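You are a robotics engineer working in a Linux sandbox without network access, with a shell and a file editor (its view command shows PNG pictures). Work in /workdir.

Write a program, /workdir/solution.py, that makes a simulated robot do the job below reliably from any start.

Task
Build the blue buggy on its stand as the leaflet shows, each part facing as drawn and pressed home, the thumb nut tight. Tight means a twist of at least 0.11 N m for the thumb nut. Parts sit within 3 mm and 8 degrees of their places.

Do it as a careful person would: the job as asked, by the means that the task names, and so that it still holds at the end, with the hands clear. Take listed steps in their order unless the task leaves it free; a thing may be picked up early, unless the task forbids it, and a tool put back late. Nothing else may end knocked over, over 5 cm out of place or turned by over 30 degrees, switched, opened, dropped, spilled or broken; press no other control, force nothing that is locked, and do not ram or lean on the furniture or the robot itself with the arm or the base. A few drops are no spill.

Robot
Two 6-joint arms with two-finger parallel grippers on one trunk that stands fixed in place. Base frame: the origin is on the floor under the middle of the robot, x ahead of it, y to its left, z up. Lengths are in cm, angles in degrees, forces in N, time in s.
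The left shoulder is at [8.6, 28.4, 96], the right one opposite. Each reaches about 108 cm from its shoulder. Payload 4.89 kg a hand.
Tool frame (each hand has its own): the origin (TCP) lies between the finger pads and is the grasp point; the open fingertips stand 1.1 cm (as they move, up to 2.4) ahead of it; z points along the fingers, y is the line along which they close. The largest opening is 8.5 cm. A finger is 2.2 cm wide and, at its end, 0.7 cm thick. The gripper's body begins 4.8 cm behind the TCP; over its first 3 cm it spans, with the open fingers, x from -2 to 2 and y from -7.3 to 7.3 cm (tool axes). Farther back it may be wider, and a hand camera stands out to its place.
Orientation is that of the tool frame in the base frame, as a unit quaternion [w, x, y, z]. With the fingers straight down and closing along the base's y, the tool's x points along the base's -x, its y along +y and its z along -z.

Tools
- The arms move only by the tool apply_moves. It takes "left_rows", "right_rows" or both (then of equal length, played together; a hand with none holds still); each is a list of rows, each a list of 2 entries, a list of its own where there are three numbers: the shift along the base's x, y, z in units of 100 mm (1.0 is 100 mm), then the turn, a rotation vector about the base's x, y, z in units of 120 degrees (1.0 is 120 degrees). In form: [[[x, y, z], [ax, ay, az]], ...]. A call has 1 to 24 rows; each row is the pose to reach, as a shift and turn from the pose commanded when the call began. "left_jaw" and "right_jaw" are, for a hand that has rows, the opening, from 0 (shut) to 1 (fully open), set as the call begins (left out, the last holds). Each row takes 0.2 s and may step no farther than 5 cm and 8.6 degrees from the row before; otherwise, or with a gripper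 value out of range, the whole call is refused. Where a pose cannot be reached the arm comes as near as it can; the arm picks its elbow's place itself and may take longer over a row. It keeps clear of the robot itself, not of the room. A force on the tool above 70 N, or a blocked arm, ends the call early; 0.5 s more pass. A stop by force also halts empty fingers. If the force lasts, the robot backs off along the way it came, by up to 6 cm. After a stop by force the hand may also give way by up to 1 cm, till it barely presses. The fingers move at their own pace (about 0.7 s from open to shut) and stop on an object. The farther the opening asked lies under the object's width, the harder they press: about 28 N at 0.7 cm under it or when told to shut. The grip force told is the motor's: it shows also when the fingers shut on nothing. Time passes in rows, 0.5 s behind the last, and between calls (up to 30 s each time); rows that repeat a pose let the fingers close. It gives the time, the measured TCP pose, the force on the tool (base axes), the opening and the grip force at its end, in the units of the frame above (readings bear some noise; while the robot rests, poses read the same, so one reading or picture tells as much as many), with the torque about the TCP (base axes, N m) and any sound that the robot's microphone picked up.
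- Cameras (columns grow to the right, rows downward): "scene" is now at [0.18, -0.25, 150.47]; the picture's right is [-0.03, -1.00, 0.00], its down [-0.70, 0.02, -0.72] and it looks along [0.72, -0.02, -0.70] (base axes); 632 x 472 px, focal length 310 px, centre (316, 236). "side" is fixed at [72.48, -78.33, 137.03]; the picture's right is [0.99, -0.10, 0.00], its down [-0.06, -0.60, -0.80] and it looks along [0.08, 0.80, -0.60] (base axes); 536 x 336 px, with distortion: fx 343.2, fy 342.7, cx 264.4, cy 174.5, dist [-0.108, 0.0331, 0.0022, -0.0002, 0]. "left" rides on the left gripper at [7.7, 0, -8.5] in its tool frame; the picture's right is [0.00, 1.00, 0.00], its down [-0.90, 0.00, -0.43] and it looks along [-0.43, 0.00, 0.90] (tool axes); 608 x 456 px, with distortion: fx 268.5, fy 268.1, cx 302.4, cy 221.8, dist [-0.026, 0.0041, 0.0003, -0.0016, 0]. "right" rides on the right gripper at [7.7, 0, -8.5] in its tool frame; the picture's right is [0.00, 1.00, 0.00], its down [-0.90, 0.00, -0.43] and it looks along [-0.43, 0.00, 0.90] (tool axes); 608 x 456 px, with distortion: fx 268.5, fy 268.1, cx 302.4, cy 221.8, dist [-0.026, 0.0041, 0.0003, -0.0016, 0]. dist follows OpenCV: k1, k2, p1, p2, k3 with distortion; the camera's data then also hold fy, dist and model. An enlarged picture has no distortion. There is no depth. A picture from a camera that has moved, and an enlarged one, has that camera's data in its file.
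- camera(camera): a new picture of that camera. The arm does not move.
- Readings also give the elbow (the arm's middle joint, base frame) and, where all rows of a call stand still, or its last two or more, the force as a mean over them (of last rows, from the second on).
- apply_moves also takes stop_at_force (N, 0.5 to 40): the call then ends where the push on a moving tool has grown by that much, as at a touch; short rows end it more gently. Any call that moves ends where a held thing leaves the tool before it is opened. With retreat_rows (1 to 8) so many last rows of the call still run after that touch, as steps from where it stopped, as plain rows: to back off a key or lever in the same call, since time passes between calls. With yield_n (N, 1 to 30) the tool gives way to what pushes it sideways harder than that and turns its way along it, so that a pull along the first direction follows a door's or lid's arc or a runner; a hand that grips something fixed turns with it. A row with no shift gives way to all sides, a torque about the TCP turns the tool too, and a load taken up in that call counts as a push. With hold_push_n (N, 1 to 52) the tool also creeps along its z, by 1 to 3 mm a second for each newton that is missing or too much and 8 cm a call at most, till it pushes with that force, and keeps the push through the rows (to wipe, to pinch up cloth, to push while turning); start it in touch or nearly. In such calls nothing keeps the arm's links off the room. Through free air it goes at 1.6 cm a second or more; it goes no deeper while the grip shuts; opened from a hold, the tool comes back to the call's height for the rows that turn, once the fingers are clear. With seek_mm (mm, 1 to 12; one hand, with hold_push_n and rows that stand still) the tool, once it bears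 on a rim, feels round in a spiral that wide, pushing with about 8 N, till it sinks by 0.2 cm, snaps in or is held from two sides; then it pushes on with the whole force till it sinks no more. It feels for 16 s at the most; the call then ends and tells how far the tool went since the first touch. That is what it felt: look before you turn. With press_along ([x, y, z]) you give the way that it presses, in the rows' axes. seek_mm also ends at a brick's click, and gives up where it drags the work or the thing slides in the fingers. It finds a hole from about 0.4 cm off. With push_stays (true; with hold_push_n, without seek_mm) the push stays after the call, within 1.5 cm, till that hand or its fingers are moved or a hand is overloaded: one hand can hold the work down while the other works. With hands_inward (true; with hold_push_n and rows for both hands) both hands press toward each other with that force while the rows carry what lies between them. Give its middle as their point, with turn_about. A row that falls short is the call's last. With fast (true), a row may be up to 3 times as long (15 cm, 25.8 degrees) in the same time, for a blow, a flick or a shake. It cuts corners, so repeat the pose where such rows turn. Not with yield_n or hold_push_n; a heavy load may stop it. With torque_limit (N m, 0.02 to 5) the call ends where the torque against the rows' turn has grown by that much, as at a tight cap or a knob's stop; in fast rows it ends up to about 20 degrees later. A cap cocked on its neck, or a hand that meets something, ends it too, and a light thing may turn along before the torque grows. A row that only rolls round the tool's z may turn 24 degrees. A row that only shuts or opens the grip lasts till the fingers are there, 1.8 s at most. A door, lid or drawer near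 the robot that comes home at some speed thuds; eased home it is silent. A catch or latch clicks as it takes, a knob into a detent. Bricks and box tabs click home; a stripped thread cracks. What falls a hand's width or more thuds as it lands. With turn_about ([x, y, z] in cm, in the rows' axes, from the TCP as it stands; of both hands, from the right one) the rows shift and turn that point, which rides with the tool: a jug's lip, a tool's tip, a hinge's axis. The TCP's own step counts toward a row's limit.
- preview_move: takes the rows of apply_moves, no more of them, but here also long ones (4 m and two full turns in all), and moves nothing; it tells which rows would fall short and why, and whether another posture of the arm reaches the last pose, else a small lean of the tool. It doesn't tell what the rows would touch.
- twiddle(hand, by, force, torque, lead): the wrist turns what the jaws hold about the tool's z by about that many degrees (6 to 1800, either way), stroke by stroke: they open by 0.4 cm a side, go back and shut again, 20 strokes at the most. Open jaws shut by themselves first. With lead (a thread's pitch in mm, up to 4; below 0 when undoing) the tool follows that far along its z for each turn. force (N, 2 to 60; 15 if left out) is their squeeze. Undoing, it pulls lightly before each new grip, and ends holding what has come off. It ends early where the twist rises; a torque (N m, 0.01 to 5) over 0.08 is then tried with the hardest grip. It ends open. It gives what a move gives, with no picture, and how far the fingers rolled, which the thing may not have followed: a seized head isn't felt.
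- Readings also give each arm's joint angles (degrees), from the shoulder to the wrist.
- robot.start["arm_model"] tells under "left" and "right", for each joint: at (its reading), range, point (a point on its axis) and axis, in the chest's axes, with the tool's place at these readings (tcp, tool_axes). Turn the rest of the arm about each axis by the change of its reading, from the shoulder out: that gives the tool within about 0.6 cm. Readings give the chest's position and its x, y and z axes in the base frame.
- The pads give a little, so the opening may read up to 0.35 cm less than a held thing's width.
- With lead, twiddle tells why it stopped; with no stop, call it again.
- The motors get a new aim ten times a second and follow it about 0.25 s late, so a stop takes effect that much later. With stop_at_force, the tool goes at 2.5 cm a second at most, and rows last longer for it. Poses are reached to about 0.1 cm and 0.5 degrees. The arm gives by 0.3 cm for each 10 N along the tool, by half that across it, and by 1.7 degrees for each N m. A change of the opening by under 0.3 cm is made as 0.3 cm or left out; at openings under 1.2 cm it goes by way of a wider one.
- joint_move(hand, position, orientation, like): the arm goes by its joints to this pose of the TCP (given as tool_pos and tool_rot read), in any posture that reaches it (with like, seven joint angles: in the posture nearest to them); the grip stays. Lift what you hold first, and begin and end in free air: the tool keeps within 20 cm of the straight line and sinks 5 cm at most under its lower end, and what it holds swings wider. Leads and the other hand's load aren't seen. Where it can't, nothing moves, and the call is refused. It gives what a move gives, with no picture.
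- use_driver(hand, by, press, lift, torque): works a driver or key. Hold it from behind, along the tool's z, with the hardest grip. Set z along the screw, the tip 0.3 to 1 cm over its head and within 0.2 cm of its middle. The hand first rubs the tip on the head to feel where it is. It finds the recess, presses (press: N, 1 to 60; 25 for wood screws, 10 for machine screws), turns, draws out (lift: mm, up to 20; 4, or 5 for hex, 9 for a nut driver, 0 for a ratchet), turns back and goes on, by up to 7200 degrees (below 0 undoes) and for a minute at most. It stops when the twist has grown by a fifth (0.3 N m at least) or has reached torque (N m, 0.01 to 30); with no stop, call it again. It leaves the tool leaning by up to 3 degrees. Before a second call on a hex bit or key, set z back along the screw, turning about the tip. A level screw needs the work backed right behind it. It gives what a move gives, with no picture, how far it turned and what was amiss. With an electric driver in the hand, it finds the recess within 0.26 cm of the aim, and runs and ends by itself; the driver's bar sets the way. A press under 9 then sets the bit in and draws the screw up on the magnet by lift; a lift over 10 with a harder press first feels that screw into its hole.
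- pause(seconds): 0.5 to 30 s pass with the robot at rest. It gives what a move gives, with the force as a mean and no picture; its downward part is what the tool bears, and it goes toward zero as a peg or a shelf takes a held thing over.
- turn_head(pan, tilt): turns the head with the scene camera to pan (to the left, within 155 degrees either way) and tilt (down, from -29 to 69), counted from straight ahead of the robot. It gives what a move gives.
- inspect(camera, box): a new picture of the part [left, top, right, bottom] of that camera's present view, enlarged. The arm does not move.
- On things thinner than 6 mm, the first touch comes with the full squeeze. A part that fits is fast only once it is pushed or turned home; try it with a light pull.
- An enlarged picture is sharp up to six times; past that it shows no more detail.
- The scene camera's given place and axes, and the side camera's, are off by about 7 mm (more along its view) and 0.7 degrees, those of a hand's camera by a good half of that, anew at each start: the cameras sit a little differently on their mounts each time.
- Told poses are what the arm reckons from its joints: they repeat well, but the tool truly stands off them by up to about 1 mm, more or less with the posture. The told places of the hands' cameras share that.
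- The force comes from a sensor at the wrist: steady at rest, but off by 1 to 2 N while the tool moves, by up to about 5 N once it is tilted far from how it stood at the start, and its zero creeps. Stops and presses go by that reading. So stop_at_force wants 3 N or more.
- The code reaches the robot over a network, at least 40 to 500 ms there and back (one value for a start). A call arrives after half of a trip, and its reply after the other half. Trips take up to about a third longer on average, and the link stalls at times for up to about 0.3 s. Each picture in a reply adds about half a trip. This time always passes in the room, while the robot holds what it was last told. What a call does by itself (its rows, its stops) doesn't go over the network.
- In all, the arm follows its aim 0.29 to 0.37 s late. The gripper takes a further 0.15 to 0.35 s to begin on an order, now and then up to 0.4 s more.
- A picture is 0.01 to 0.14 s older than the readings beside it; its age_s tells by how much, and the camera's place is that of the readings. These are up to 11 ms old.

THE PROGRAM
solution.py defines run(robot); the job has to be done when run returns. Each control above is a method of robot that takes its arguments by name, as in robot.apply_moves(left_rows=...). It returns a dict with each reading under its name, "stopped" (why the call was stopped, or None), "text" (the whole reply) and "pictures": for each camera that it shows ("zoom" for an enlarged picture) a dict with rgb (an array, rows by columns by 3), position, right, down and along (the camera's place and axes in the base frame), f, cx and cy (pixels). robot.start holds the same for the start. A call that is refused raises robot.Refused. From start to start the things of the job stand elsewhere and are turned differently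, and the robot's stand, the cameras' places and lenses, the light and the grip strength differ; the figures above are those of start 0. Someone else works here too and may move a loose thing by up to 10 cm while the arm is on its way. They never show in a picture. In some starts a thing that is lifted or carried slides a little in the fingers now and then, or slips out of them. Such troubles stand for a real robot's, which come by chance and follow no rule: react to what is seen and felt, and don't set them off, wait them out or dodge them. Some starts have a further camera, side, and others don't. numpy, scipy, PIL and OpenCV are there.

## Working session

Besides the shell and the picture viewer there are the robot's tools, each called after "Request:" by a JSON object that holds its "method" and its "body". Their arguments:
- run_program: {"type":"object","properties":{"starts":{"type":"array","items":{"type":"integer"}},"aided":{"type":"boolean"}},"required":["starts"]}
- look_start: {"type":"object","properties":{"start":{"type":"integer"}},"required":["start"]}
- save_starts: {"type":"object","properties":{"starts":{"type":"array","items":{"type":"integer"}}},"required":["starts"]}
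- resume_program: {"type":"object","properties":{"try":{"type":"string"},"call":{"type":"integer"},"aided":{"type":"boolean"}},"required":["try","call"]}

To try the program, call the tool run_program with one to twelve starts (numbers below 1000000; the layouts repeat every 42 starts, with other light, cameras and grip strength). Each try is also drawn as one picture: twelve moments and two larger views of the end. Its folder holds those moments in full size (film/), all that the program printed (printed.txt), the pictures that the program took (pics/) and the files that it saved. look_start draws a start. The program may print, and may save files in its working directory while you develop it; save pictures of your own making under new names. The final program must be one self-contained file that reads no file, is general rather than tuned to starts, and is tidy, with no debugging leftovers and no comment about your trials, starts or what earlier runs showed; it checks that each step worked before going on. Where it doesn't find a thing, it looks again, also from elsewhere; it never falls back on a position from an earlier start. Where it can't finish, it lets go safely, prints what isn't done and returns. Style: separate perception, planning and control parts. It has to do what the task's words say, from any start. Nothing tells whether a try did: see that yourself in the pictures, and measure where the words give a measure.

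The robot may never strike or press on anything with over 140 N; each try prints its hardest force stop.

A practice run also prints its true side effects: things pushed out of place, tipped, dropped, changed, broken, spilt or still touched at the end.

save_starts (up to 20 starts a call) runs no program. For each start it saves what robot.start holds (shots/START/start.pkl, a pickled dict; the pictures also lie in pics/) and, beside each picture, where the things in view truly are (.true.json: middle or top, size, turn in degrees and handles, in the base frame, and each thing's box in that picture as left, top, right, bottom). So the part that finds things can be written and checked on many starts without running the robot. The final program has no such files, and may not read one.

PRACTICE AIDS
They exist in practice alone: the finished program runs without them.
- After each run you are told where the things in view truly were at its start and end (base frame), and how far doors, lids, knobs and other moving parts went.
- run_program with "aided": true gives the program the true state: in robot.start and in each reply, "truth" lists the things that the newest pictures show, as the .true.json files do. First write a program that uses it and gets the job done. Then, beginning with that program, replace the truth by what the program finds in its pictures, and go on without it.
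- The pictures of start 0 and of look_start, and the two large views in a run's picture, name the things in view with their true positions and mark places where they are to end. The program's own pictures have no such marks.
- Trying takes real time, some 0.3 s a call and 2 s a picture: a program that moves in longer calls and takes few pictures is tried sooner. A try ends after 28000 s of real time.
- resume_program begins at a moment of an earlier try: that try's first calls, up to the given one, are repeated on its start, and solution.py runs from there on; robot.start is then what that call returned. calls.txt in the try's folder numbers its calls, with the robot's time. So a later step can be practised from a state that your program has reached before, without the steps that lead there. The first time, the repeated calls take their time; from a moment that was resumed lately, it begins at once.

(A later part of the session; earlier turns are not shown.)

```bash
cd /workdir; cat src/24_world.py src/30_kinematics.py
```

```text
@dataclass(eq=False)
class Thing:
    """Something on the table, and its pose if that is known.

    A part is fast once it has snapped in or is tight, and fitted once it has been checked.
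    It's unread while its mark hasn't been seen.
    """
    shape: Shape
    pose: np.ndarray = None
    slot: Slot = None
    doubtful: bool = False
    unread: bool = False
    fast: bool = False
    fitted: bool = False
    regrasps: int = 0

    @property
    def kind(self):
        return self.slot.kind

    @property
    def middle(self):
        return apply(self.pose, self.shape.middle)

    @property
    def mark_spots(self):
        """Points on a part's mark, and where they would lie after a half turn."""
        return apply(self.pose @ pose(rot=turn(Z, [0, 180])),
                     self.kind.mark + grid((-0.25, 0, 0.25), (-0.12, 0, 0.12), [0]))


class World:
    """What is believed about the table and the things on it."""

    USUAL_TABLE_HEIGHT = 74.0

    def __init__(self):
        self.chassis, self.stand = Thing(CHASSIS), Thing(STAND)
        self.cards = {side: Thing(shape) for side, shape in CARDS.items()}
        self.parts = [Thing(slot.kind.shape, slot=slot) for slot in SLOTS]
        self.level = self.USUAL_TABLE_HEIGHT
        self.edge = None
        self.bare_places = np.zeros((0, 2))

    def things(self, *but):
        """The shapes and poses of all that has been found."""
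        return [(thing.shape, thing.pose)
                for thing in (self.chassis, self.stand, *self.cards.values(), *self.parts)
                if thing.pose is not None and thing not in but]

    def goal(self, part):
        return self.chassis.pose @ part.slot.place

    def way_in(self, part):
        return self.chassis.pose[:3, :3] @ part.slot.way

    def set_up(self, chassis):
        """Takes the chassis, level on its stand, as the measure of the table's height."""
        self.chassis.pose = self.stand.pose = chassis
        self.level = chassis[2, 3] - STAND_HEIGHT

    def move_chassis(self, where):
        """Moves the buggy and its stand over the table."""
        where = levelled(shifted(where, Z * (self.chassis.pose - where)[2, 3]))
        change = where @ inverse(self.chassis.pose)
        for thing in (self.chassis, self.stand, *(part for part in self.parts if part.fitted)):
            thing.pose = change @ thing.pose

    def floor_under(self, point):
        """The height of the table, card or chassis plate at a place."""
        if np.all(abs(apply(inverse(self.chassis.pose), point)[:2]) < (10, 5)):
            return self.level + STAND_HEIGHT
        on_card = any(np.all(abs(apply(inverse(card.pose), point)[:2]) < (11.5, 10))
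                      for card in self.cards.values() if card.pose is not None)
        return self.level + CARD_THICKNESS * on_card

    def floors_near(self, point):
        """The heights at which a thing near a place may rest."""
        highest = max(self.floor_under(point + 2 * shift) for shift in (X, Y, -X, -Y)) - self.level
        return self.level + np.arange(0, min(3.2 * highest + 0.4, STAND_HEIGHT + 4.5), 0.3)

    def resting_places(self):
        """Points on the bare table and on the cards."""
        on_card = grid(np.arange(-8, 9), np.arange(-7, 8), [CARD_THICKNESS])
        return np.concatenate([np.insert(self.bare_places, 2, self.level, axis=1),
                               *(apply(card.pose, on_card) for card in self.cards.values())])

    def within_work_area(self, points):
        across = points[..., :2] - self.chassis.pose[:2, 3]
        return (points[..., 0] > self.edge) & (across[..., 0] < 30) & (abs(across[..., 1]) < 56)


def blobs(strength, width, count):
    """The pixels where a map, blurred to this width, peaks highest."""
    smooth = cv2.GaussianBlur(strength, (0, 0), width)
    peaks = np.argwhere((smooth == ndimage.maximum_filter(smooth, int(3 * width))) & (smooth > 0.04))
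    return peaks[np.argsort(-smooth[tuple(peaks.T)])[:count], ::-1]


def unexplained(view, paint, things):
    """The chance of a paint at each pixel, save where known things show that paint."""
    chance = paint_chances(view, cv2.GaussianBlur(view.rgb, (0, 0), 0.8))[..., PAINTS.index(paint)]
    chance = np.ascontiguousarray(chance)
    for shape, where in [*things, *view.blockers]:
        for solid in shape.solids:
            if paint == solid.paint or paint == 'white' and solid.paint == 'silver':
                corners = apply(where, solid.corners)
                hull = cv2.convexHull(view.project(corners).clip(-4000, 4000).astype(np.int32))
                border = 2 * (solid.rounding + 0.15) * view.scale(corners.mean(0))
                cv2.fillConvexPoly(chance, hull, 0)
                cv2.polylines(chance, [hull], True, 0, int(np.clip(border, 1, 60)))
    return chance


def spot_chassis(view, level):
    """Places in a wide picture where a blue plate may lie."""
    places = grid(np.arange(45, 115, 1.0), np.arange(-60, 60, 1.0), [level + STAND_HEIGHT])
    pixels = view.project(places).reshape(70, 120, 2)
    blue = paint_chances(view, view.sample(pixels))[..., PAINTS.index('blue')]
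    plate = cv2.blur(blue, (9, 17)) - cv2.blur(blue, (21, 31))
    return [places[row * 120 + column] for column, row in blobs(plate, 2, 4)]


def find_chassis(view, near, reach):
    """The best fit of the bare chassis with the top of its plate near a point."""
    floors = near[2] - 0.3 + np.linspace(-0.7, 0.7, 7) * min(reach, 3)
    best = finder(CHASSIS).lying([view], near + Z * CHASSIS.middle[2], reach,
                                 turn(Z, np.arange(-12, 13, 2)), floors, 4)
    for shares in ((-0.04, -0.02, 0, 0.02, 0.04), (-0.01, 0, 0.01)):
        starts = [shifted(levelled(best.pose), share * (best.pose[:3, 3] - view.eye))
                  for share in shares]
        best = max(best, *(judge([view], CHASSIS, start, 0.3) for start in starts),
                   key=lambda fit: fit.edges)
    return best


def sight_chassis(views, near):
    """The views in which the bare chassis is clearly made out, each with its own fit."""
    fits = [find_chassis(view, near, 3) for view in views]
    near = max(fits, key=lambda fit: fit.edges).pose[:3, 3]
    fits = [fit if fit.edges > 0.65 else find_chassis(view, near, 0.8)
            for view, fit in zip(views, fits)]
    return [(view, fit) for view, fit in zip(views, fits) if fit.edges > 0.55]


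def track_chassis(views, world, reach):
    """The fit of the chassis, with the parts on it, within reach of where it's believed to be."""
    believed = world.chassis.pose

    def fit(where):
        change = where @ inverse(believed)
        others = [(part.shape, change @ part.pose if part.fitted else part.pose)
                  for part in world.parts if part.pose is not None]
        return judge(views, CHASSIS, where, 0.3, belief(where, 0.5, 1), others, 1200)

    best = fit(believed)
    if best.edges < 0.55:
        rotations = turn(Z, np.arange(-3 * reach, 3 * reach + 1, 2)) @ believed[:3, :3]
        found = finder(CHASSIS).lying(views, world.chassis.middle, reach, rotations,
                                      believed[2, 3] + np.array([-0.3, 0.1]), 4)
        best = max(best, fit(best.pose), fit(found.pose), key=lambda f: f.evidence)
    return best


def calibrate(sightings, chassis):
    """Solves for the cameras' errors and the chassis' pose, from its fits in many views."""
    cameras = list({view.camera: None for view, _ in sightings})
    floor = np.diag([0.03 ** 2] * 3 + [0.002 ** 2] * 3)
    rows = [(view, inverse(view.pose) @ fit.pose, np.linalg.inv(np.linalg.cholesky(
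        np.linalg.inv(fit.information + 1e-3 * np.eye(6)) + floor))) for view, fit in sightings]

    def misfits(twists):
        where, *errors = twists.reshape(-1, 6)
        out = [(errors / np.array([0.5] * 3 + [0.009] * 3)).ravel()]
        for view, local, weight in rows:
            seen = view.told @ twisted(np.eye(4), errors[cameras.index(view.camera)]) @ local
            out.append(weight @ twist_between(twisted(chassis, where), seen))
        return np.concatenate(out)

    solved = least_squares(misfits, np.zeros(6 + 6 * len(cameras)), loss='soft_l1', f_scale=2)
    where, *errors = solved.x.reshape(-1, 6)
    for camera, error in zip(cameras, errors):
        camera.error = twisted(np.eye(4), error)
    return twisted(chassis, where)


def find_table_edge(view, world):
    """The x of the table's front edge: the first line across the picture before the stand."""
    x, y = world.chassis.pose[:2, 3]
    xs, ys = np.arange(x - 13, x - 23, -0.1), np.arange(y - 16, y + 16, 0.5)
    pixels = view.project(grid(ys, xs, [world.level])[:, [1, 0, 2]])
    colours = np.log(view.sample(pixels.reshape(len(ys), -1, 2)) + 10)
    steps = norm(np.median(ndimage.gaussian_filter1d(colours, 1.5, axis=1, order=1), axis=0))
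    return xs[np.argmax(steps > 0.3 * steps.max())]


def find_bare_places(views, world):
    """Places near the front edge around which the pictures show nothing but table."""
    xs, ys = world.edge + np.arange(0.6, 22, 0.25), world.chassis.pose[1, 3] + np.arange(-50, 50, 0.25)
    places, bare = grid(xs, ys, [world.level]), np.zeros((len(xs), len(ys)), bool)
    for view in views:
        colours = view.sample(view.project(places).reshape(*bare.shape, 2))
        features = colour_features(cv2.blur(colours, (3, 3)) / view.camera.white)
        plain = (norm(features[..., :2]) < 0.05) & (features[..., 2] > -0.7)
        bare |= plain & view.shows(places).reshape(bare.shape)
    roomy = ndimage.distance_transform_edt(np.pad(bare, 1))[1:-1, 1:-1] * 0.25 > 3
    return places.reshape(*bare.shape, 3)[::4, ::4, :2][roomy[::4, ::4]]


def find_card(view, side, world):
    """The best fit of the parts card that lies to one side of the chassis."""
    shape, near = CARDS[side], world.chassis.pose[:3, 3] + SIDES[side] * 21 * Y
    others = world.things(world.cards[side], *world.parts)
    return finder(shape).lying([view], np.r_[near[:2], world.level + shape.middle[2]], 9,
                               turn(Z, np.arange(-24, 25, 2)), [world.level], 3, others)


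def fit_card(views, card, world):
    """Refines a card's pose; it lies flat on the table."""
    flat = levelled(shifted(card.pose, Z * (world.level - card.pose[2, 3])))
    return judge(views, card.shape, flat, 0.3, belief(flat, (1, 1, 0.02), (0.05, 0.05, 3)),
                 world.things(card))


def overlaps(shape, where, things):
    """Whether a fair share of the shape would lie inside other things."""
    points = apply(where, 0.8 * shape.skin_points[:80] + 0.2 * shape.middle)
    return any((other.depths(apply(inverse(there), points)).max(1) > 0.05).mean() > 0.15
               for other, there in things
               if norm(apply(there, other.middle) - where[:3, 3]) < other.radius + shape.radius)


def find_loose(views, part, world):
    """Fits of a part at the places where its key paint shows and no known thing explains it."""
    others, shape, fits = world.things(part), part.shape, []
    rotations = np.concatenate([any_rotation()[::2], spins(part.kind.rests, 10)])
    for view in views:
        scale = view.scale(view.on_level(view.size / 2, world.level))
        chance = unexplained(view, part.kind.key_paint, others)
        places = view.on_level(grid(*map(np.arange, chance.shape))[:, ::-1], world.level + 1)
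        chance *= world.within_work_area(places).reshape(chance.shape)
        labels, _ = ndimage.label(chance > 0.5)
        vast = np.bincount(labels.ravel()) > 12 * (shape.radius * scale) ** 2
        chance[ndimage.binary_dilation(vast[labels] & (labels > 0), iterations=4)] = 0
        for pixel in blobs(chance, 0.3 * shape.radius * scale, 3):
            floor = world.floor_under(view.on_level(pixel, world.level + STAND_HEIGHT + 1))
            if floor < world.level + STAND_HEIGHT:
                floor = world.floor_under(view.on_level(pixel, world.level + 1))
            fits.append(finder(shape).lying([view], view.on_level(pixel, floor + 1),
                                            0.6 + 0.4 * shape.radius, rotations, [floor], 6, others))
    distinct = []
    for fit in sorted(fits, key=lambda fit: -fit.score):
        if fit.score > 0.6 and not overlaps(shape, fit.pose, others) and \
                all(apart(fit.pose, other.pose)[0] > 2.5 for other in distinct):
            distinct.append(fit)
    return distinct


def find_near(views, part, world):
    """The best fit of a part, in any posture, near where it's believed to be."""
    others, middle = world.things(part), part.middle
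    believed = judge(views, part.shape, part.pose, 0.3, None, others)
    searched = finder(part.shape).lying(views, middle, 1.8, any_rotation(),
                                        world.floors_near(middle), 14, others)
    return searched if searched.score > believed.score + 0.03 else believed


def read_mark(views, part, world):
    """Gives a marked part the half turn that it may need; tells whether its mark shows."""
    if part.kind.mark is None:
        return True
    spots, lead = part.mark_spots, 0.0
    for view in views:
        seen = np.array([view.shows(spot, world.things(part)) for spot in spots])
        if unit(view.eye - part.middle) @ part.pose[:3, 2] > 0.25 and seen.sum(1).min() > 2:
            colours = colour_features(view.sample(view.project(spots)) / view.camera.white)
            orange = np.average(colours @ turn(Z, PAINT_COLOURS['orange'][0]) @ X, 1, seen)
            lead = max(lead, orange[0] - orange[1], key=abs)
    if lead < -0.1:
        part.pose = part.pose @ pose(rot=turn(Z, 180))
    return abs(lead) > 0.1


def find_in_hand(view, part, tool, grip, others):
    """The fit of a held part, which the pads keep square to them but may let sink and turn."""
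    def fit(where, degrees):
        prior = belief(where, (0.12, 0.1, 0.12), (1.2, degrees, 1.2), tool[:3, :3])
        return judge([view], part.shape, where, 0.2, prior, others)

    pads, held = tool @ pose(1.5 * Z), tool @ grip
    rivals = [fit(shifted(held, -sunk * way_out(tool)), 2) for sunk in np.arange(0.2, 1.5, 0.2)]
    rivals += [fit(pads @ pose(rot=turn(Y, degrees)) @ inverse(pads) @ held, 6)
               for degrees in (-40, -25, -12, 12, 25, 40)]
    kept, slid = fit(held, 1.2), max(rivals, key=lambda f: f.evidence)
    return slid if slid.evidence > kept.evidence + 0.05 else kept


def misfit(part, chassis, where):
    """How far a part stands short of its place, how far aside, and by what angle it's turned."""
    place = part.slot.place
    local = part.kind.nearest_twin(inverse(chassis) @ where, place)
    offset = apply(place, part.shape.middle) - apply(local, part.shape.middle)
    return offset @ part.slot.way, norm(np.cross(offset, part.slot.way)), apart(local, place)[1]


# ======================================================================================
# Planning
# ======================================================================================

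def cone(axis, a, b, value, sign):
    """The angle about the axis that brings the dot product of a and b to the value."""
    fixed = (a @ axis) * (b @ axis)
    along, across = dot(a, b) - fixed, dot(np.cross(axis, a), b)
    ratio = (value - fixed) / np.hypot(along, across)
    opening = np.arccos(np.where(abs(ratio) <= 1, ratio, np.nan))
    return np.degrees(np.arctan2(across, along) + sign * opening)


class Kinematics:
    """One six-joint arm with three parallel axes, kept in the posture that it starts in."""

    def __init__(self, model, chest):
        joints = np.flatnonzero(norm(np.array(model['axis'])) > 0.5)
        self.start, self.limits = (np.array(model[k])[joints] for k in ('at', 'range'))
        self.points = apply(chest, np.array(model['point'])[joints])
        self.axes = unit(np.array(model['axis'])[joints]) @ chest[:3, :3].T
        self.tool = chest @ pose(model['tcp'], squared(model['tool_axes']))
        self.wrist = self.points[5] + self.axes[5] * ((self.points[4] - self.points[5]) @ self.axes[5])
        self.posture = min(itertools.product(BOTH, repeat=3), key=lambda signs: np.nan_to_num(
            norm(self.solve(self.tool[None], signs)[0] - self.start), nan=np.inf))

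    def forward(self, joints):
        """The tool's poses, and a point on each joint, for rows of joint angles."""
        chain, points = np.eye(4)[None].repeat(len(joints), 0), []
        for point, axis, change in zip(self.points, self.axes, (joints - self.start).T):
            points.append(apply(chain, point[None])[:, 0])
            rot = turn(axis, change)
            chain = chain @ pose(point - rot @ point, rot)
        return chain @ self.tool, np.stack(points, 1)

    def solve(self, tools, posture=None):
        """Joint angles for a stack of tool poses; NaN where a pose is out of reach."""
        shoulder, flip, elbow = posture or self.posture
        points, axes, hinge = self.points, self.axes, self.axes[1]
        change = tools @ inverse(self.tool)
        wrist = apply(change, self.wrist[None])[:, 0] - points[0]
        pan = cone(axes[0], hinge, wrist, hinge @ (self.wrist - points[0]), shoulder)
        back = turn(axes[0], -pan)
        rest = back @ change[:, :3, :3]
        bend = cone(axes[4], axes[5], hinge, rest @ axes[5] @ hinge, flip)
        roll = swing(axes[5], hinge @ rest, hinge @ turn(axes[4], bend))
        pitch = rest @ turn(axes[5], -roll) @ turn(axes[4], -bend)
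        flat = np.eye(3) - np.outer(hinge, hinge)
        span = (rotate(back, wrist) + points[0] - pitch @ (self.wrist - points[3]) - points[1]) @ flat
        upper, fore = (points[2] - points[1]) @ flat, (points[3] - points[2]) @ flat
        fold = cone(axes[2], fore, upper, (dot(span, span) - upper @ upper - fore @ fore) / 2, elbow)
        lift = swing(hinge, upper + turn(axes[2], fold) @ fore, span)
        nod = (swing(hinge, axes[4], pitch @ axes[4]) - lift - fold * (axes[2] @ hinge)) \
            * (axes[3] @ hinge)
        middle = self.limits.mean(1)
        joints = (self.start + np.c_[pan, lift, fold, nod, bend, roll] - middle + 180) % 360
        joints += middle - 180
        joints[~np.all((joints >= self.limits[:, 0]) & (joints <= self.limits[:, 1]), 1)] = np.nan
        return joints

    def strain(self, joints):
        """A cost that grows toward the arm's limits and its singular postures."""
        spare = np.minimum(joints - self.limits[:, 0], self.limits[:, 1] - joints).min(1)
        spare = np.minimum.reduce([spare - 4, joints[:, 2] - 12, 72 - abs(abs(joints[:, 4]) - 90)])
        ease = np.exp(-np.fmax(spare, 0) / 8)
        return np.where(spare > 0, 2 * ease + 8 * ease ** 4, np.inf)


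class Relief:
    """The height of everything on the table, grown by several margins."""

    CELL, MARGINS = 0.1, (0.08, 0.2, 0.35, 0.6, 1.2)

    def __init__(self, world, *but):
        self.corner = np.array([world.edge - 12, world.chassis.pose[1, 3] - 64])
        self.wall = world.stand.pose[1, 3] + ROOM_TO_WALL
        heights = np.full((680, 1280), world.level, np.float32)
        heights[:int(11 / self.CELL)] = 0
        for shape, where in world.things(*but):
            for solid, planes in zip(shape.solids, shape.solid_planes):
                self._raise(heights, apply(where, solid.corners), planes @ inverse(where), solid)
        self.grown = [self._grow(heights, margin / self.CELL) + margin for margin in self.MARGINS]
        self.roof = self._grow(self.grown[-1][::10, ::10].copy(), 5)

    @staticmethod
    def _grow(heights, cells):
        size = 2 * round(cells) + 1
        return cv2.dilate(heights, cv2.getStructuringElement(cv2.MORPH_ELLIPSE, (size, size)))

    def _raise(self, heights, corners, planes, solid):
        """Draws one convex solid."""
        low, high = (np.clip((end[:2] - self.corner) / self.CELL, 0, heights.shape).astype(int)
                     for end in (corners.min(0) - solid.rounding, corners.max(0) + solid.rounding + 0.1))
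        window = heights[low[0]:high[0], low[1]:high[1]]
        centres = self.corner + (grid(*map(np.arange, low, high)) + 0.5) * self.CELL
        slopes = np.where(abs(planes[:, 2]) < 1e-4, 1e-4, planes[:, 2])
        levels = -(centres @ planes[:, :2].T + planes[:, 3] - 0.02) / slopes
        top, bottom = levels[:, slopes > 0].min(1), levels[:, slopes < 0].max(1)
        np.maximum(window, np.where(top >= bottom, top, 0).reshape(window.shape), out=window)

    def _above(self, heights, points, cell):
        cells = ((points[..., :2] - self.corner) / cell).astype(np.int32)
        cells = np.clip(cells, 0, np.array(heights.shape, np.int32) - 1)
        return points[..., 2] > heights[cells[..., 0], cells[..., 1]]

    def sunk(self, points):
        """For each set of points, the share of them that lies within things."""
        return 1 - self._above(self.grown[0], points, self.CELL).mean(-1)

    def room(self, poses, points, least=0):
        """For each pose, how many of the margins the points that it carries keep."""
        kept = np.zeros(len(poses), int)
        for start in range(0, len(poses), 300):
            clear = np.arange(start, min(start + 300, len(poses)))
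            placed = apply(poses[clear].astype(np.float32), points.astype(np.float32))
            for level in range(least, len(self.grown)):
                above = self._above(self.grown[level], placed, self.CELL).all(1)
                clear, placed = clear[above], placed[above]
                kept[clear] = level + 1
        return kept

    def admits(self, arm, joints):
        """For rows of joint angles, whether the arm stays off the wall and above everything."""
        points = arm.forward(np.nan_to_num(joints))[1]
        return np.all(points[..., 1] < self.wall - ARM_RADIUS, axis=1) & \
            self._above(self.roof, points[:, 3:] - WRIST_RADIUS * Z, 10 * self.CELL).all(1)


def hull_points(solids, spacing):
    """Points along the solids' edges and over their faces."""
    points = []
    for solid in solids:
        for triangle in solid.corners[ConvexHull(solid.corners).simplices]:
            count = int(norm(triangle - np.roll(triangle, 1, 0)).max() / spacing * 2) + 1
            shares = grid(*[np.arange(count + 1) / count] * 2)
            shares = shares[shares.sum(1) < 1.001]
            points.append(np.c_[shares, 1 - shares.sum(1)] @ triangle)
    points = np.concatenate([solid.corners for solid in solids] + points)
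    first = np.unique(np.rint(points / spacing), axis=0, return_index=True)[1]
    return np.concatenate([solid.corners for solid in solids] + [points[first]])


@lru_cache(256)
def gripper_points(gap, sweep):
    """Points on the fingers, and on the rest of the hand, as it opens from a gap by a sweep."""
    return hull_points(finger_solids(gap, sweep), 0.4), hull_points(hand_solids(gap + sweep), 1.3)


def all_gripper_points(gap):
    return np.concatenate(gripper_points(round(float(gap), 1), 0))
```

```bash
cd /workdir; cat src/32_grasps.py src/34_routes.py
```

```text
SWEEP = 0.3
CLEARANCE = 3.5
MOST_TILT = 68
REGRASP_COST = 10
NUDGE = 2.5
ROOM_COSTS = np.array([np.inf, 6, 2.5, 0.7, 0, 0])


@dataclass
class Holds:
    """Ways to hold a part: the tool's poses in the part's frame, their widths and their costs."""
    poses: np.ndarray
    widths: np.ndarray
    costs: np.ndarray

    def __getitem__(self, index):
        return Holds(self.poses[index], self.widths[index], self.costs[index])


def under_pad(points, offsets):
    """How far each (x, z) point lies within the pad, for each (x, z) place of the pad's tip."""
    across, along = np.moveaxis(points[None] - offsets[:, None], -1, 0)
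    return np.minimum(PAD_HALF_WIDTH - abs(across), -along)


def pinch_holds(shape, pinch):
    """The holds by one pair of faces, from all round, that bite well and touch nothing else."""
    spans, normal = np.array(pinch.spans, float), np.eye(3)[pinch.axis]
    centre, width = spans.mean(1), np.ptp(spans[pinch.axis])
    face = np.unique(grid(*[np.linspace(*span, 9) for span in spans]) * (1 - normal), axis=0)
    face -= centre * (1 - normal)
    body = np.r_[shape.skin_points[:600], shape.outline] - centre
    proud = body[abs(body @ normal) > width / 2 + 0.04]
    offsets = grid(np.arange(-3, 4) * 0.3, np.arange(-0.5, 1.3, 0.2))
    for heading in np.arange(0, 360, pinch.step):
        along = turn(normal, heading) @ np.roll(normal, 1)
        plane = np.array([np.cross(normal, along), along])
        cover = under_pad(face @ plane.T, offsets)
        touch = np.clip(cover, 0, 0.2) + 1e-9
        bite, off_centre = cover.max(1), norm(touch @ face / touch.sum(1)[:, None])
        costs = pinch.cost + 6 * np.fmax(0.75 - bite, 0) + 1.5 * off_centre + 0.5 * abs(offsets[:, 0])
        tools = offsets - [0, fingertip(width)]
        fine = (bite > 0.25) & (tools[:, 1] - (body @ along).min() < 4.4) & \
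            ~np.any(under_pad(proud @ plane.T, offsets) > -0.12, axis=1)
        for s in BOTH:
            rot = np.c_[s * plane[0], s * normal, along]
            yield pose(centre + tools[fine] @ plane, rot), np.full(fine.sum(), width), costs[fine]


@lru_cache(None)
def holds_of(kind):
    found = [holds for pinch in kind.pinches for holds in pinch_holds(kind.shape, pinch)]
    return Holds(*map(np.concatenate, zip(*found)))


def tilt(tools):
    return angle(tools[..., :3, 2], -Z)


def way_out(tools):
    """The most upright direction in which the pads slide off what they hold."""
    closing = tools[..., :3, 1]
    return unit(Z - closing * closing[..., 2:])


def leaning(tools):
    """The cost of a tool's tilt, and of closing the fingers along a slope."""
    tilts, slopes = tilt(tools), abs(90 - angle(tools[..., :3, 1], Z))
    return np.where(tilts < MOST_TILT, (tilts / 45) ** 4 + (slopes / 30) ** 2, np.inf)


def crowding(room, tools, widths):
    """The cost of too little room round the open fingers and the hand."""
    costs = np.zeros(len(tools))
    for width in np.unique(widths):
        these = np.flatnonzero(widths == width)
        fingers, hand = gripper_points(width, SWEEP)
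        kept = room(tools[these], fingers)
        free = these[kept > 0]
        kept[kept > 0] = np.minimum(kept[kept > 0], np.fmax(room(tools[free], hand) - 1, 0))
        costs[these] = ROOM_COSTS[kept]
    return costs


def rest_pose(shape, up):
    """The shape's pose on the floor z = 0, with its middle over the origin."""
    rot = shortest_turn(up, Z)
    return pose(np.r_[-(rot @ shape.middle)[:2], -(shape.outline @ rot[2]).min()], rot)


def yard(shape):
    """Points just over the floor on which a shape and the fingers round it stand."""
    reach = np.array([0, 0.3, 0.6, 1]) * (shape.radius + 1.5)
    return (reach[:, None, None] * (turn(Z, np.arange(0, 360, 20)) @ X)).reshape(-1, 3) + 0.4 * Z


def least_over_twins(kind, where, holds, cost_of):
    """For each hold, its least cost over the twins of a part's pose, and that twin."""
    twins = kind.twins(where)
    costs = np.array([cost_of(twin @ holds.poses, holds.widths) for twin in twins])
    return costs.min(0), twins[costs.argmin(0)]


def on_bare_table(tools, widths):
    """The cost of tool poses over a floor z = 0 with nothing else about."""
    def room(poses, points):
        lowest = (poses[:, 2, :3].astype('f') @ points.T.astype('f')).min(1, initial=np.inf)
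        return np.searchsorted(Relief.MARGINS, lowest + poses[:, 2, 3])

    costs = leaning(tools)
    able = np.isfinite(costs)
    costs[able] += crowding(room, tools[able], widths[able])
    return costs


def rest_costs(kind, holds):
    """For each of a part's rests and each hold, the cost of standing the hand there."""
    return np.array([least_over_twins(kind, rest_pose(kind.shape, up), holds, on_bare_table)[0]
                     for up in kind.rests])


@lru_cache(None)
def usual_rest_costs(kind):
    return rest_costs(kind, holds_of(kind))


@dataclass
class Pick:
    """How to take a part: with which hand, by which hold, and from which twin of its pose."""
    cost: float
    side: str
    hold: Holds
    twin: np.ndarray
    opening: float = 0.0


class GraspPlanner:
    """Chooses holds that bring a part to its slot, by way of rests on the table if need be."""

    def __init__(self, world, arms):
        self.world, self.arms = world, arms
        self.failures = []

    def stance(self, side, relief, tools, widths):
        """The cost of standing an arm with its fingers round a part at each tool pose."""
        arm, costs = self.arms[side], leaning(tools)
        able = np.flatnonzero(np.isfinite(costs))
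        joints = arm.solve(tools[able])
        lifted = arm.solve(shifted(tools[able], CLEARANCE * Z))
        costs[able] += (arm.strain(joints) + arm.strain(lifted)) * 0.7
        able, joints = able[np.isfinite(costs[able])], joints[np.isfinite(costs[able])]
        costs[able[~relief.admits(arm, joints)]] = np.inf
        costs[able] += crowding(relief.room, tools[able], widths[able])
        for share in (0.33, 0.67, 1):
            sloping = np.flatnonzero(np.isfinite(costs) & (abs(tools[:, 2, 1]) > 0.08))
            above = shifted(tools[sloping], share * CLEARANCE * way_out(tools[sloping]))
            costs[sloping] += crowding(relief.room, above, widths[sloping]) / 2
        for failed in self.failures:
            alike = (tools[:, :3, :3] * failed[:3, :3]).sum((1, 2)) > 2.93
            costs += 4 * (alike & (norm(tools[:, :3, 3] - failed[:3, 3]) < 2))
        return costs

    def fitting(self, side, relief, part, holds):
        """For each hold, the cost of putting the part in with it, and the twin of the goal.

        Beyond the stance, it counts that the tool pushes upright and the camera looks from above.
        """
        def cost_of(tools, widths):
            low_sight = np.fmax(angle(tools[:, :3, :3] @ TOWARD_CAMERA, Z) - 55, 0)
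            return self.stance(side, relief, tools, widths) + 1.5 * (tilt(tools) / 30) ** 2 + \
                2 * (low_sight / 20) ** 2

        costs, goals = least_over_twins(part.kind, self.world.goal(part), holds, cost_of)
        if part.slot.sideways and side != part.slot.side:
            costs[:] = np.inf
        if part.slot.pitch:
            aside = norm(np.cross(holds.poses[:, :3, 3], holds.poses[:, :3, 2]))
            costs += np.where((tilt(holds.poses) < 5) & (aside < 0.25), tilt(holds.poses), np.inf)
        return costs + holds.costs, goals

    def onward(self, relief, part):
        """The cost still to come after either hand takes a part by each hold, and from each rest."""
        holds, resting = holds_of(part.kind), usual_rest_costs(part.kind)
        held = fitting = np.array([self.fitting(side, relief, part, holds)[0] for side in self.arms])
        for _ in range(3):
            lying = (resting + holds.costs + held.min(0)).min(1) + \
                REGRASP_COST * (1 + part.regrasps / 2)
            held = np.minimum(fitting, (resting + lying[:, None]).min(0))
        return dict(zip(self.arms, held + holds.costs)), lying

    def pick(self, part):
        """The best way to take a part from where it lies, or None."""
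        relief, holds, picks = Relief(self.world, part), holds_of(part.kind), []
        for side, ahead in self.onward(relief, part)[0].items():
            useful = np.flatnonzero(np.isfinite(ahead))
            if len(useful):
                costs, twins = least_over_twins(part.kind, part.pose, holds[useful],
                                                partial(self.stance, side, relief))
                costs += ahead[useful] + 0.1 * max(-SIDES[side] * part.middle[1], 0)
                best = costs.argmin()
                picks.append(Pick(costs[best], side, holds[useful[best]], twins[best]))
        pick = min(picks, key=lambda p: p.cost, default=None)
        if pick is None or np.isinf(pick.cost):
            return None
        tool, width = pick.twin @ pick.hold.poses, pick.hold.widths
        way_down = shifted(tool, np.linspace(0, CLEARANCE, 4)[:, None] * way_out(tool))
        sweeps = [sweep for sweep in (0.5, 0.75) if width + 2 * sweep <= FULL_OPENING and
                  relief.room(way_down, np.concatenate(gripper_points(width, sweep))).min() >= 2]
        pick.opening = width + 2 * max(sweeps, default=SWEEP)
        return pick

    def regrip(self, part):
        """A hand, a tool pose and an opening that stand the fingers round a part in its slot."""
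        relief, holds = Relief(self.world, part), holds_of(part.kind)
        costs, goals = self.fitting(part.slot.side, relief, part, holds)
        best = costs.argmin()
        tool = part.kind.nearest_twin(part.pose, goals[best]) @ holds.poses[best]
        return part.slot.side, tool, holds.widths[best] + 1.2

    def place(self, side, part, grip, gap):
        """Where a held part should go: its pose there, and whether that's its slot; or None."""
        relief = Relief(self.world, part)
        hold = Holds(inverse(grip)[None], np.array([round(gap, 1)]), np.zeros(1))
        (cost,), (goal,) = self.fitting(side, relief, part, hold)
        cost = np.inf if part.unread else cost
        ahead, lying = self.onward(relief, part)
        by_rest = rest_costs(part.kind, hold)[:, 0] + lying
        for rest in np.argsort(by_rest):
            if by_rest[rest] < cost - 3:
                where = self._resting_place(side, relief, part, hold, rest, ahead)
                if where is not None:
                    return where, False
        return (goal, True) if np.isfinite(cost) else None

    def _resting_place(self, side, relief, part, hold, rest, ahead):
        """A free place and a heading at which the part can be laid down and taken up anew."""
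        kind, holds, spots = part.kind, holds_of(part.kind), self.world.resting_places()
        flat, brink = rest_pose(kind.shape, kind.rests[rest]), self.world.edge + kind.shape.radius
        spots = spots[(relief.room(pose(spots), yard(kind.shape)) >= 3) & (spots[:, 0] > brink + 1.5)]
        if not len(spots):
            return None
        spots = np.random.default_rng(len(self.failures)).permutation(spots)[:150]
        stands = pose(spots[:, None], turn(Z, np.arange(0, 360, 15))).reshape(-1, 4, 4)

        def cost_at(places, hand, by):
            twin = least_over_twins(kind, flat, by, on_bare_table)[1][0]
            return twin, self.stance(hand, relief, places @ twin @ by.poses[0],
                                     by.widths.repeat(len(places)))

        laid, costs = cost_at(stands, side, hold)
        costs += 4 * np.exp((brink - stands[:, 0, 3]) / 3) + \
            0.03 * abs(stands[:, 1, 3] - self.world.chassis.pose[1, 3])
        short, retakes = np.argsort(costs)[:900], []
        for taker, rest_of_way in ahead.items():
            ranked = np.argsort(usual_rest_costs(kind)[rest] + rest_of_way)[:100]
            unlike = np.unique(holds.poses[ranked, :3, :3].round(2), True, axis=0)[1]
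            retakes += [cost_at(stands[short], taker, holds[[k]])[1] + rest_of_way[k]
                        for k in ranked[np.sort(unlike)[:6]]]
        costs = costs[short] + np.min(retakes, axis=0)
        return stands[short[costs.argmin()]] @ laid if np.isfinite(costs.min()) else None

    def nudge(self, part):
        """A hand, a tool pose and a stroke of its shut fingers that push a part into the open."""
        relief, with_part = Relief(self.world, part), Relief(self.world)
        body = apply(part.pose, 0.85 * part.shape.skin_points[:150] + 0.15 * part.shape.middle)
        foot = np.r_[part.middle[:2], apply(part.pose, part.shape.outline)[:, 2].min()]
        rots = outlook(*grid(np.arange(0, 360, 90), (-20, 0, 20)).T)
        backs, heights = grid(np.arange(1.5, 5.1, 0.5), (0.3, 0.6, 0.9)).T
        plans = []
        for heading, side in itertools.product(range(0, 360, 20), self.arms):
            way = turn(Z, heading) @ X
            sunk = relief.sunk(body + np.linspace(0, NUDGE, 7)[:, None, None] * way)
            cost = 100 * (sunk.max() - sunk[0]) + 20 * relief.sunk(foot + NUDGE * way + yard(part.shape))
            tips = foot - backs[:, None] * way + heights[:, None] * Z
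            tools = pose(tips[:, None], turn(Z, heading) @ rots).reshape(-1, 4, 4) @ \
                pose(-fingertip(0) * Z)
            costs = self.stance(side, with_part, tools, np.zeros(len(tools))) + \
                (backs + 3 * heights).repeat(len(rots))
            for best in np.argsort(costs)[:4]:
                back = backs[best // len(rots)]
                stroke = way * (back + ((body - foot) @ way).min() - 1.2 + NUDGE)
                path = shifted(tools[best], np.linspace(0, 1, 8)[:, None] * stroke)
                along = self.stance(side, relief, path, np.zeros(len(path))).max()
                plans.append((cost + costs[best] + along, side, tools[best], stroke))
        cost, *plan = min(plans, key=lambda p: p[0])
        return plan if np.isfinite(cost) else None

    def touch(self, part, point, way, sides):
        """A hand and a tool pose that set the shut fingertips on a part, or None.

        They meet it on the line that runs along the way through one of its points.
        """
        skin = apply(part.pose, part.shape.skin_points - point) - part.pose[:3, 3]
        reach = 0.9 if way[2] < -0.5 else 0.4
        target = apply(part.pose, point) + way * (skin[norm(np.cross(skin, way)) < reach] @ way).min()
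        if way[2] < -0.5:
            rots = np.concatenate([turn(Y, -lean) @ outlook(np.arange(0, 360, 15), 0) for lean in (0, 8)])
            tips = np.array([0, 0, fingertip(0)])
        else:
            rots = np.concatenate([turn(Y, -lean) @ outlook(swing(Z, X, way), np.arange(20, 41, 5))
                                   for lean in (0, 10, 20)])
            tips = np.array([0.08 - PAD_HALF_WIDTH, 0, fingertip(0) - 0.1])
        tools, relief = pose(target - rots @ tips, rots), Relief(self.world, part)
        costs = np.array([self.stance(side, relief, tools, np.zeros(len(tools))) for side in sides])
        side, best = np.unravel_index(np.argmin(costs + tilt(tools) / 10), costs.shape)
        return (sides[side], tools[best]) if np.isfinite(costs[side, best]) else None


ROW_STEP, ROW_TURN = 4.0, 7.5


def straight_path(start, goal, step=ROW_STEP):
    """Poses from start (left out) to goal, no more than a step and a row's turn apart."""
    distance, degrees = apart(start, goal)
    count = int(np.ceil(max(distance / step, degrees / ROW_TURN) - 0.002))
    return [twisted(start, twist_between(start, goal) * (k + 1) / count) for k in range(count)]


def crossings(arm, start, goal):
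    """Paths that turn the tool as the joints like to: along a straight line, and along an arc."""
    ends = arm.solve(np.array([start, goal]))
    if not np.isnan(ends).any():
        count = int(max(abs(ends[1] - ends[0]).sum(), apart(start, goal)[0])) + 2
        arc = arm.forward(np.linspace(*ends, count))[0]
        yield pose(np.linspace(start[:3, 3], goal[:3, 3], count), arc[:, :3, :3])
        yield arc


def thinned(arm, path):
    """As few of a fine path's poses as keep the steps within a row's limits."""
    joints, kept = arm.solve(path), [0]
    for k in range(2, len(path)):
        distance, degrees = apart(path[kept[-1]], path[k])
        if distance > ROW_STEP or degrees > ROW_TURN or abs(joints[k] - joints[kept[-1]]).max() > 10:
            kept.append(k - 1)
    return [*path[kept[1:]], path[-1]]


def lifts(arm, relief, tool, heights):
    """The tool's pose lifted to each height, or as near to it as the arm goes."""
    poses = shifted(tool, np.fmax(heights - tool[2, 3], 0)[:, None] * Z)
    joints = arm.solve(poses)
    able = np.logical_and.accumulate((joints[:, 2] > 10) & relief.admits(arm, joints))
    return poses[np.minimum(np.arange(len(poses)), max(able.sum() - 1, 0))]


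def plan_route(arm, relief, start, goal, points):
    """A lift, a crossing and a descent that carry the points over everything; or None."""
    heights = min(start[2, 3], goal[2, 3]) + np.arange(0, 32, 1.0)
    for up, over in zip(lifts(arm, relief, start, heights), lifts(arm, relief, goal, heights)):
        for path in crossings(arm, up, over):
            joints = arm.solve(path)
            if not np.isnan(joints).any() and abs(np.diff(joints, axis=0)).max() < 8 and \
                    relief.admits(arm, joints).all() and np.all(relief.room(path, points, 4) == 5):
                return straight_path(start, up), thinned(arm, path), straight_path(over, goal, 1)
    return None


def sighting_poses(mount, target, distance, rots):
    """The tool's poses, at these rotations, with the camera aimed at the target from a distance."""
    return pose(target - rots @ (mount[:3, 2] * distance + mount[:3, 3]), rots)


def outlook(headings, tilts):
    """The tool's rotation when tilted forward from upright and then turned to a heading."""
    return turn(Z, headings) @ turn(Y, -np.asarray(tilts)) @ DOWN


class Lookouts:
    """The poses from which one hand's camera can see a thing, and how good they are."""

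    def __init__(self, arm, mount, relief, thing, others, distance):
        rots = outlook(*grid(np.arange(-180, 180, 15), (-4, 10, 24)).T)
        tools = np.concatenate([sighting_poses(mount, thing.middle, distance + more, rots)
                                for more in (0, 5)])
        joints = arm.solve(tools)
        costs = arm.strain(joints) + np.repeat([0, 0.7], len(rots)) + abs(tilt(tools) - 10) / 40
        clear = relief.room(shifted(tools, -2 * Z), all_gripper_points(FULL_OPENING), 4) == 5
        able = np.isfinite(costs) & clear & relief.admits(arm, joints)
        self.arm, self.tools, self.joints, self.costs = arm, tools[able], joints[able], costs[able]
        self.target, self.eyes = thing.middle, (self.tools @ mount)[:, :3, 3]
        points = apply(thing.pose, 0.9 * thing.shape.skin_points[:24] + 0.1 * thing.shape.middle)
        if thing.unread:
            points = np.concatenate(thing.mark_spots)
            self.costs += 20 * np.fmax(0.5 - unit(self.eyes - self.target) @ thing.pose[:3, 2], 0)
        self.costs += [8 * (1 - in_sight(points, eye, others).mean()) for eye in self.eyes]

    def best(self, here, earlier_eyes):
        """A pose near the present one, with a line of sight unlike the earlier ones."""
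        sights = unit(self.eyes - self.target)
        costs = self.costs + np.nan_to_num(abs(self.joints - self.arm.solve(here[None])).sum(1)) / 200
        for eye in earlier_eyes:
            costs += 8 * np.fmax(1 - angle(sights, eye - self.target) / 50, 0)
        return self.tools[costs.argmin()]
```

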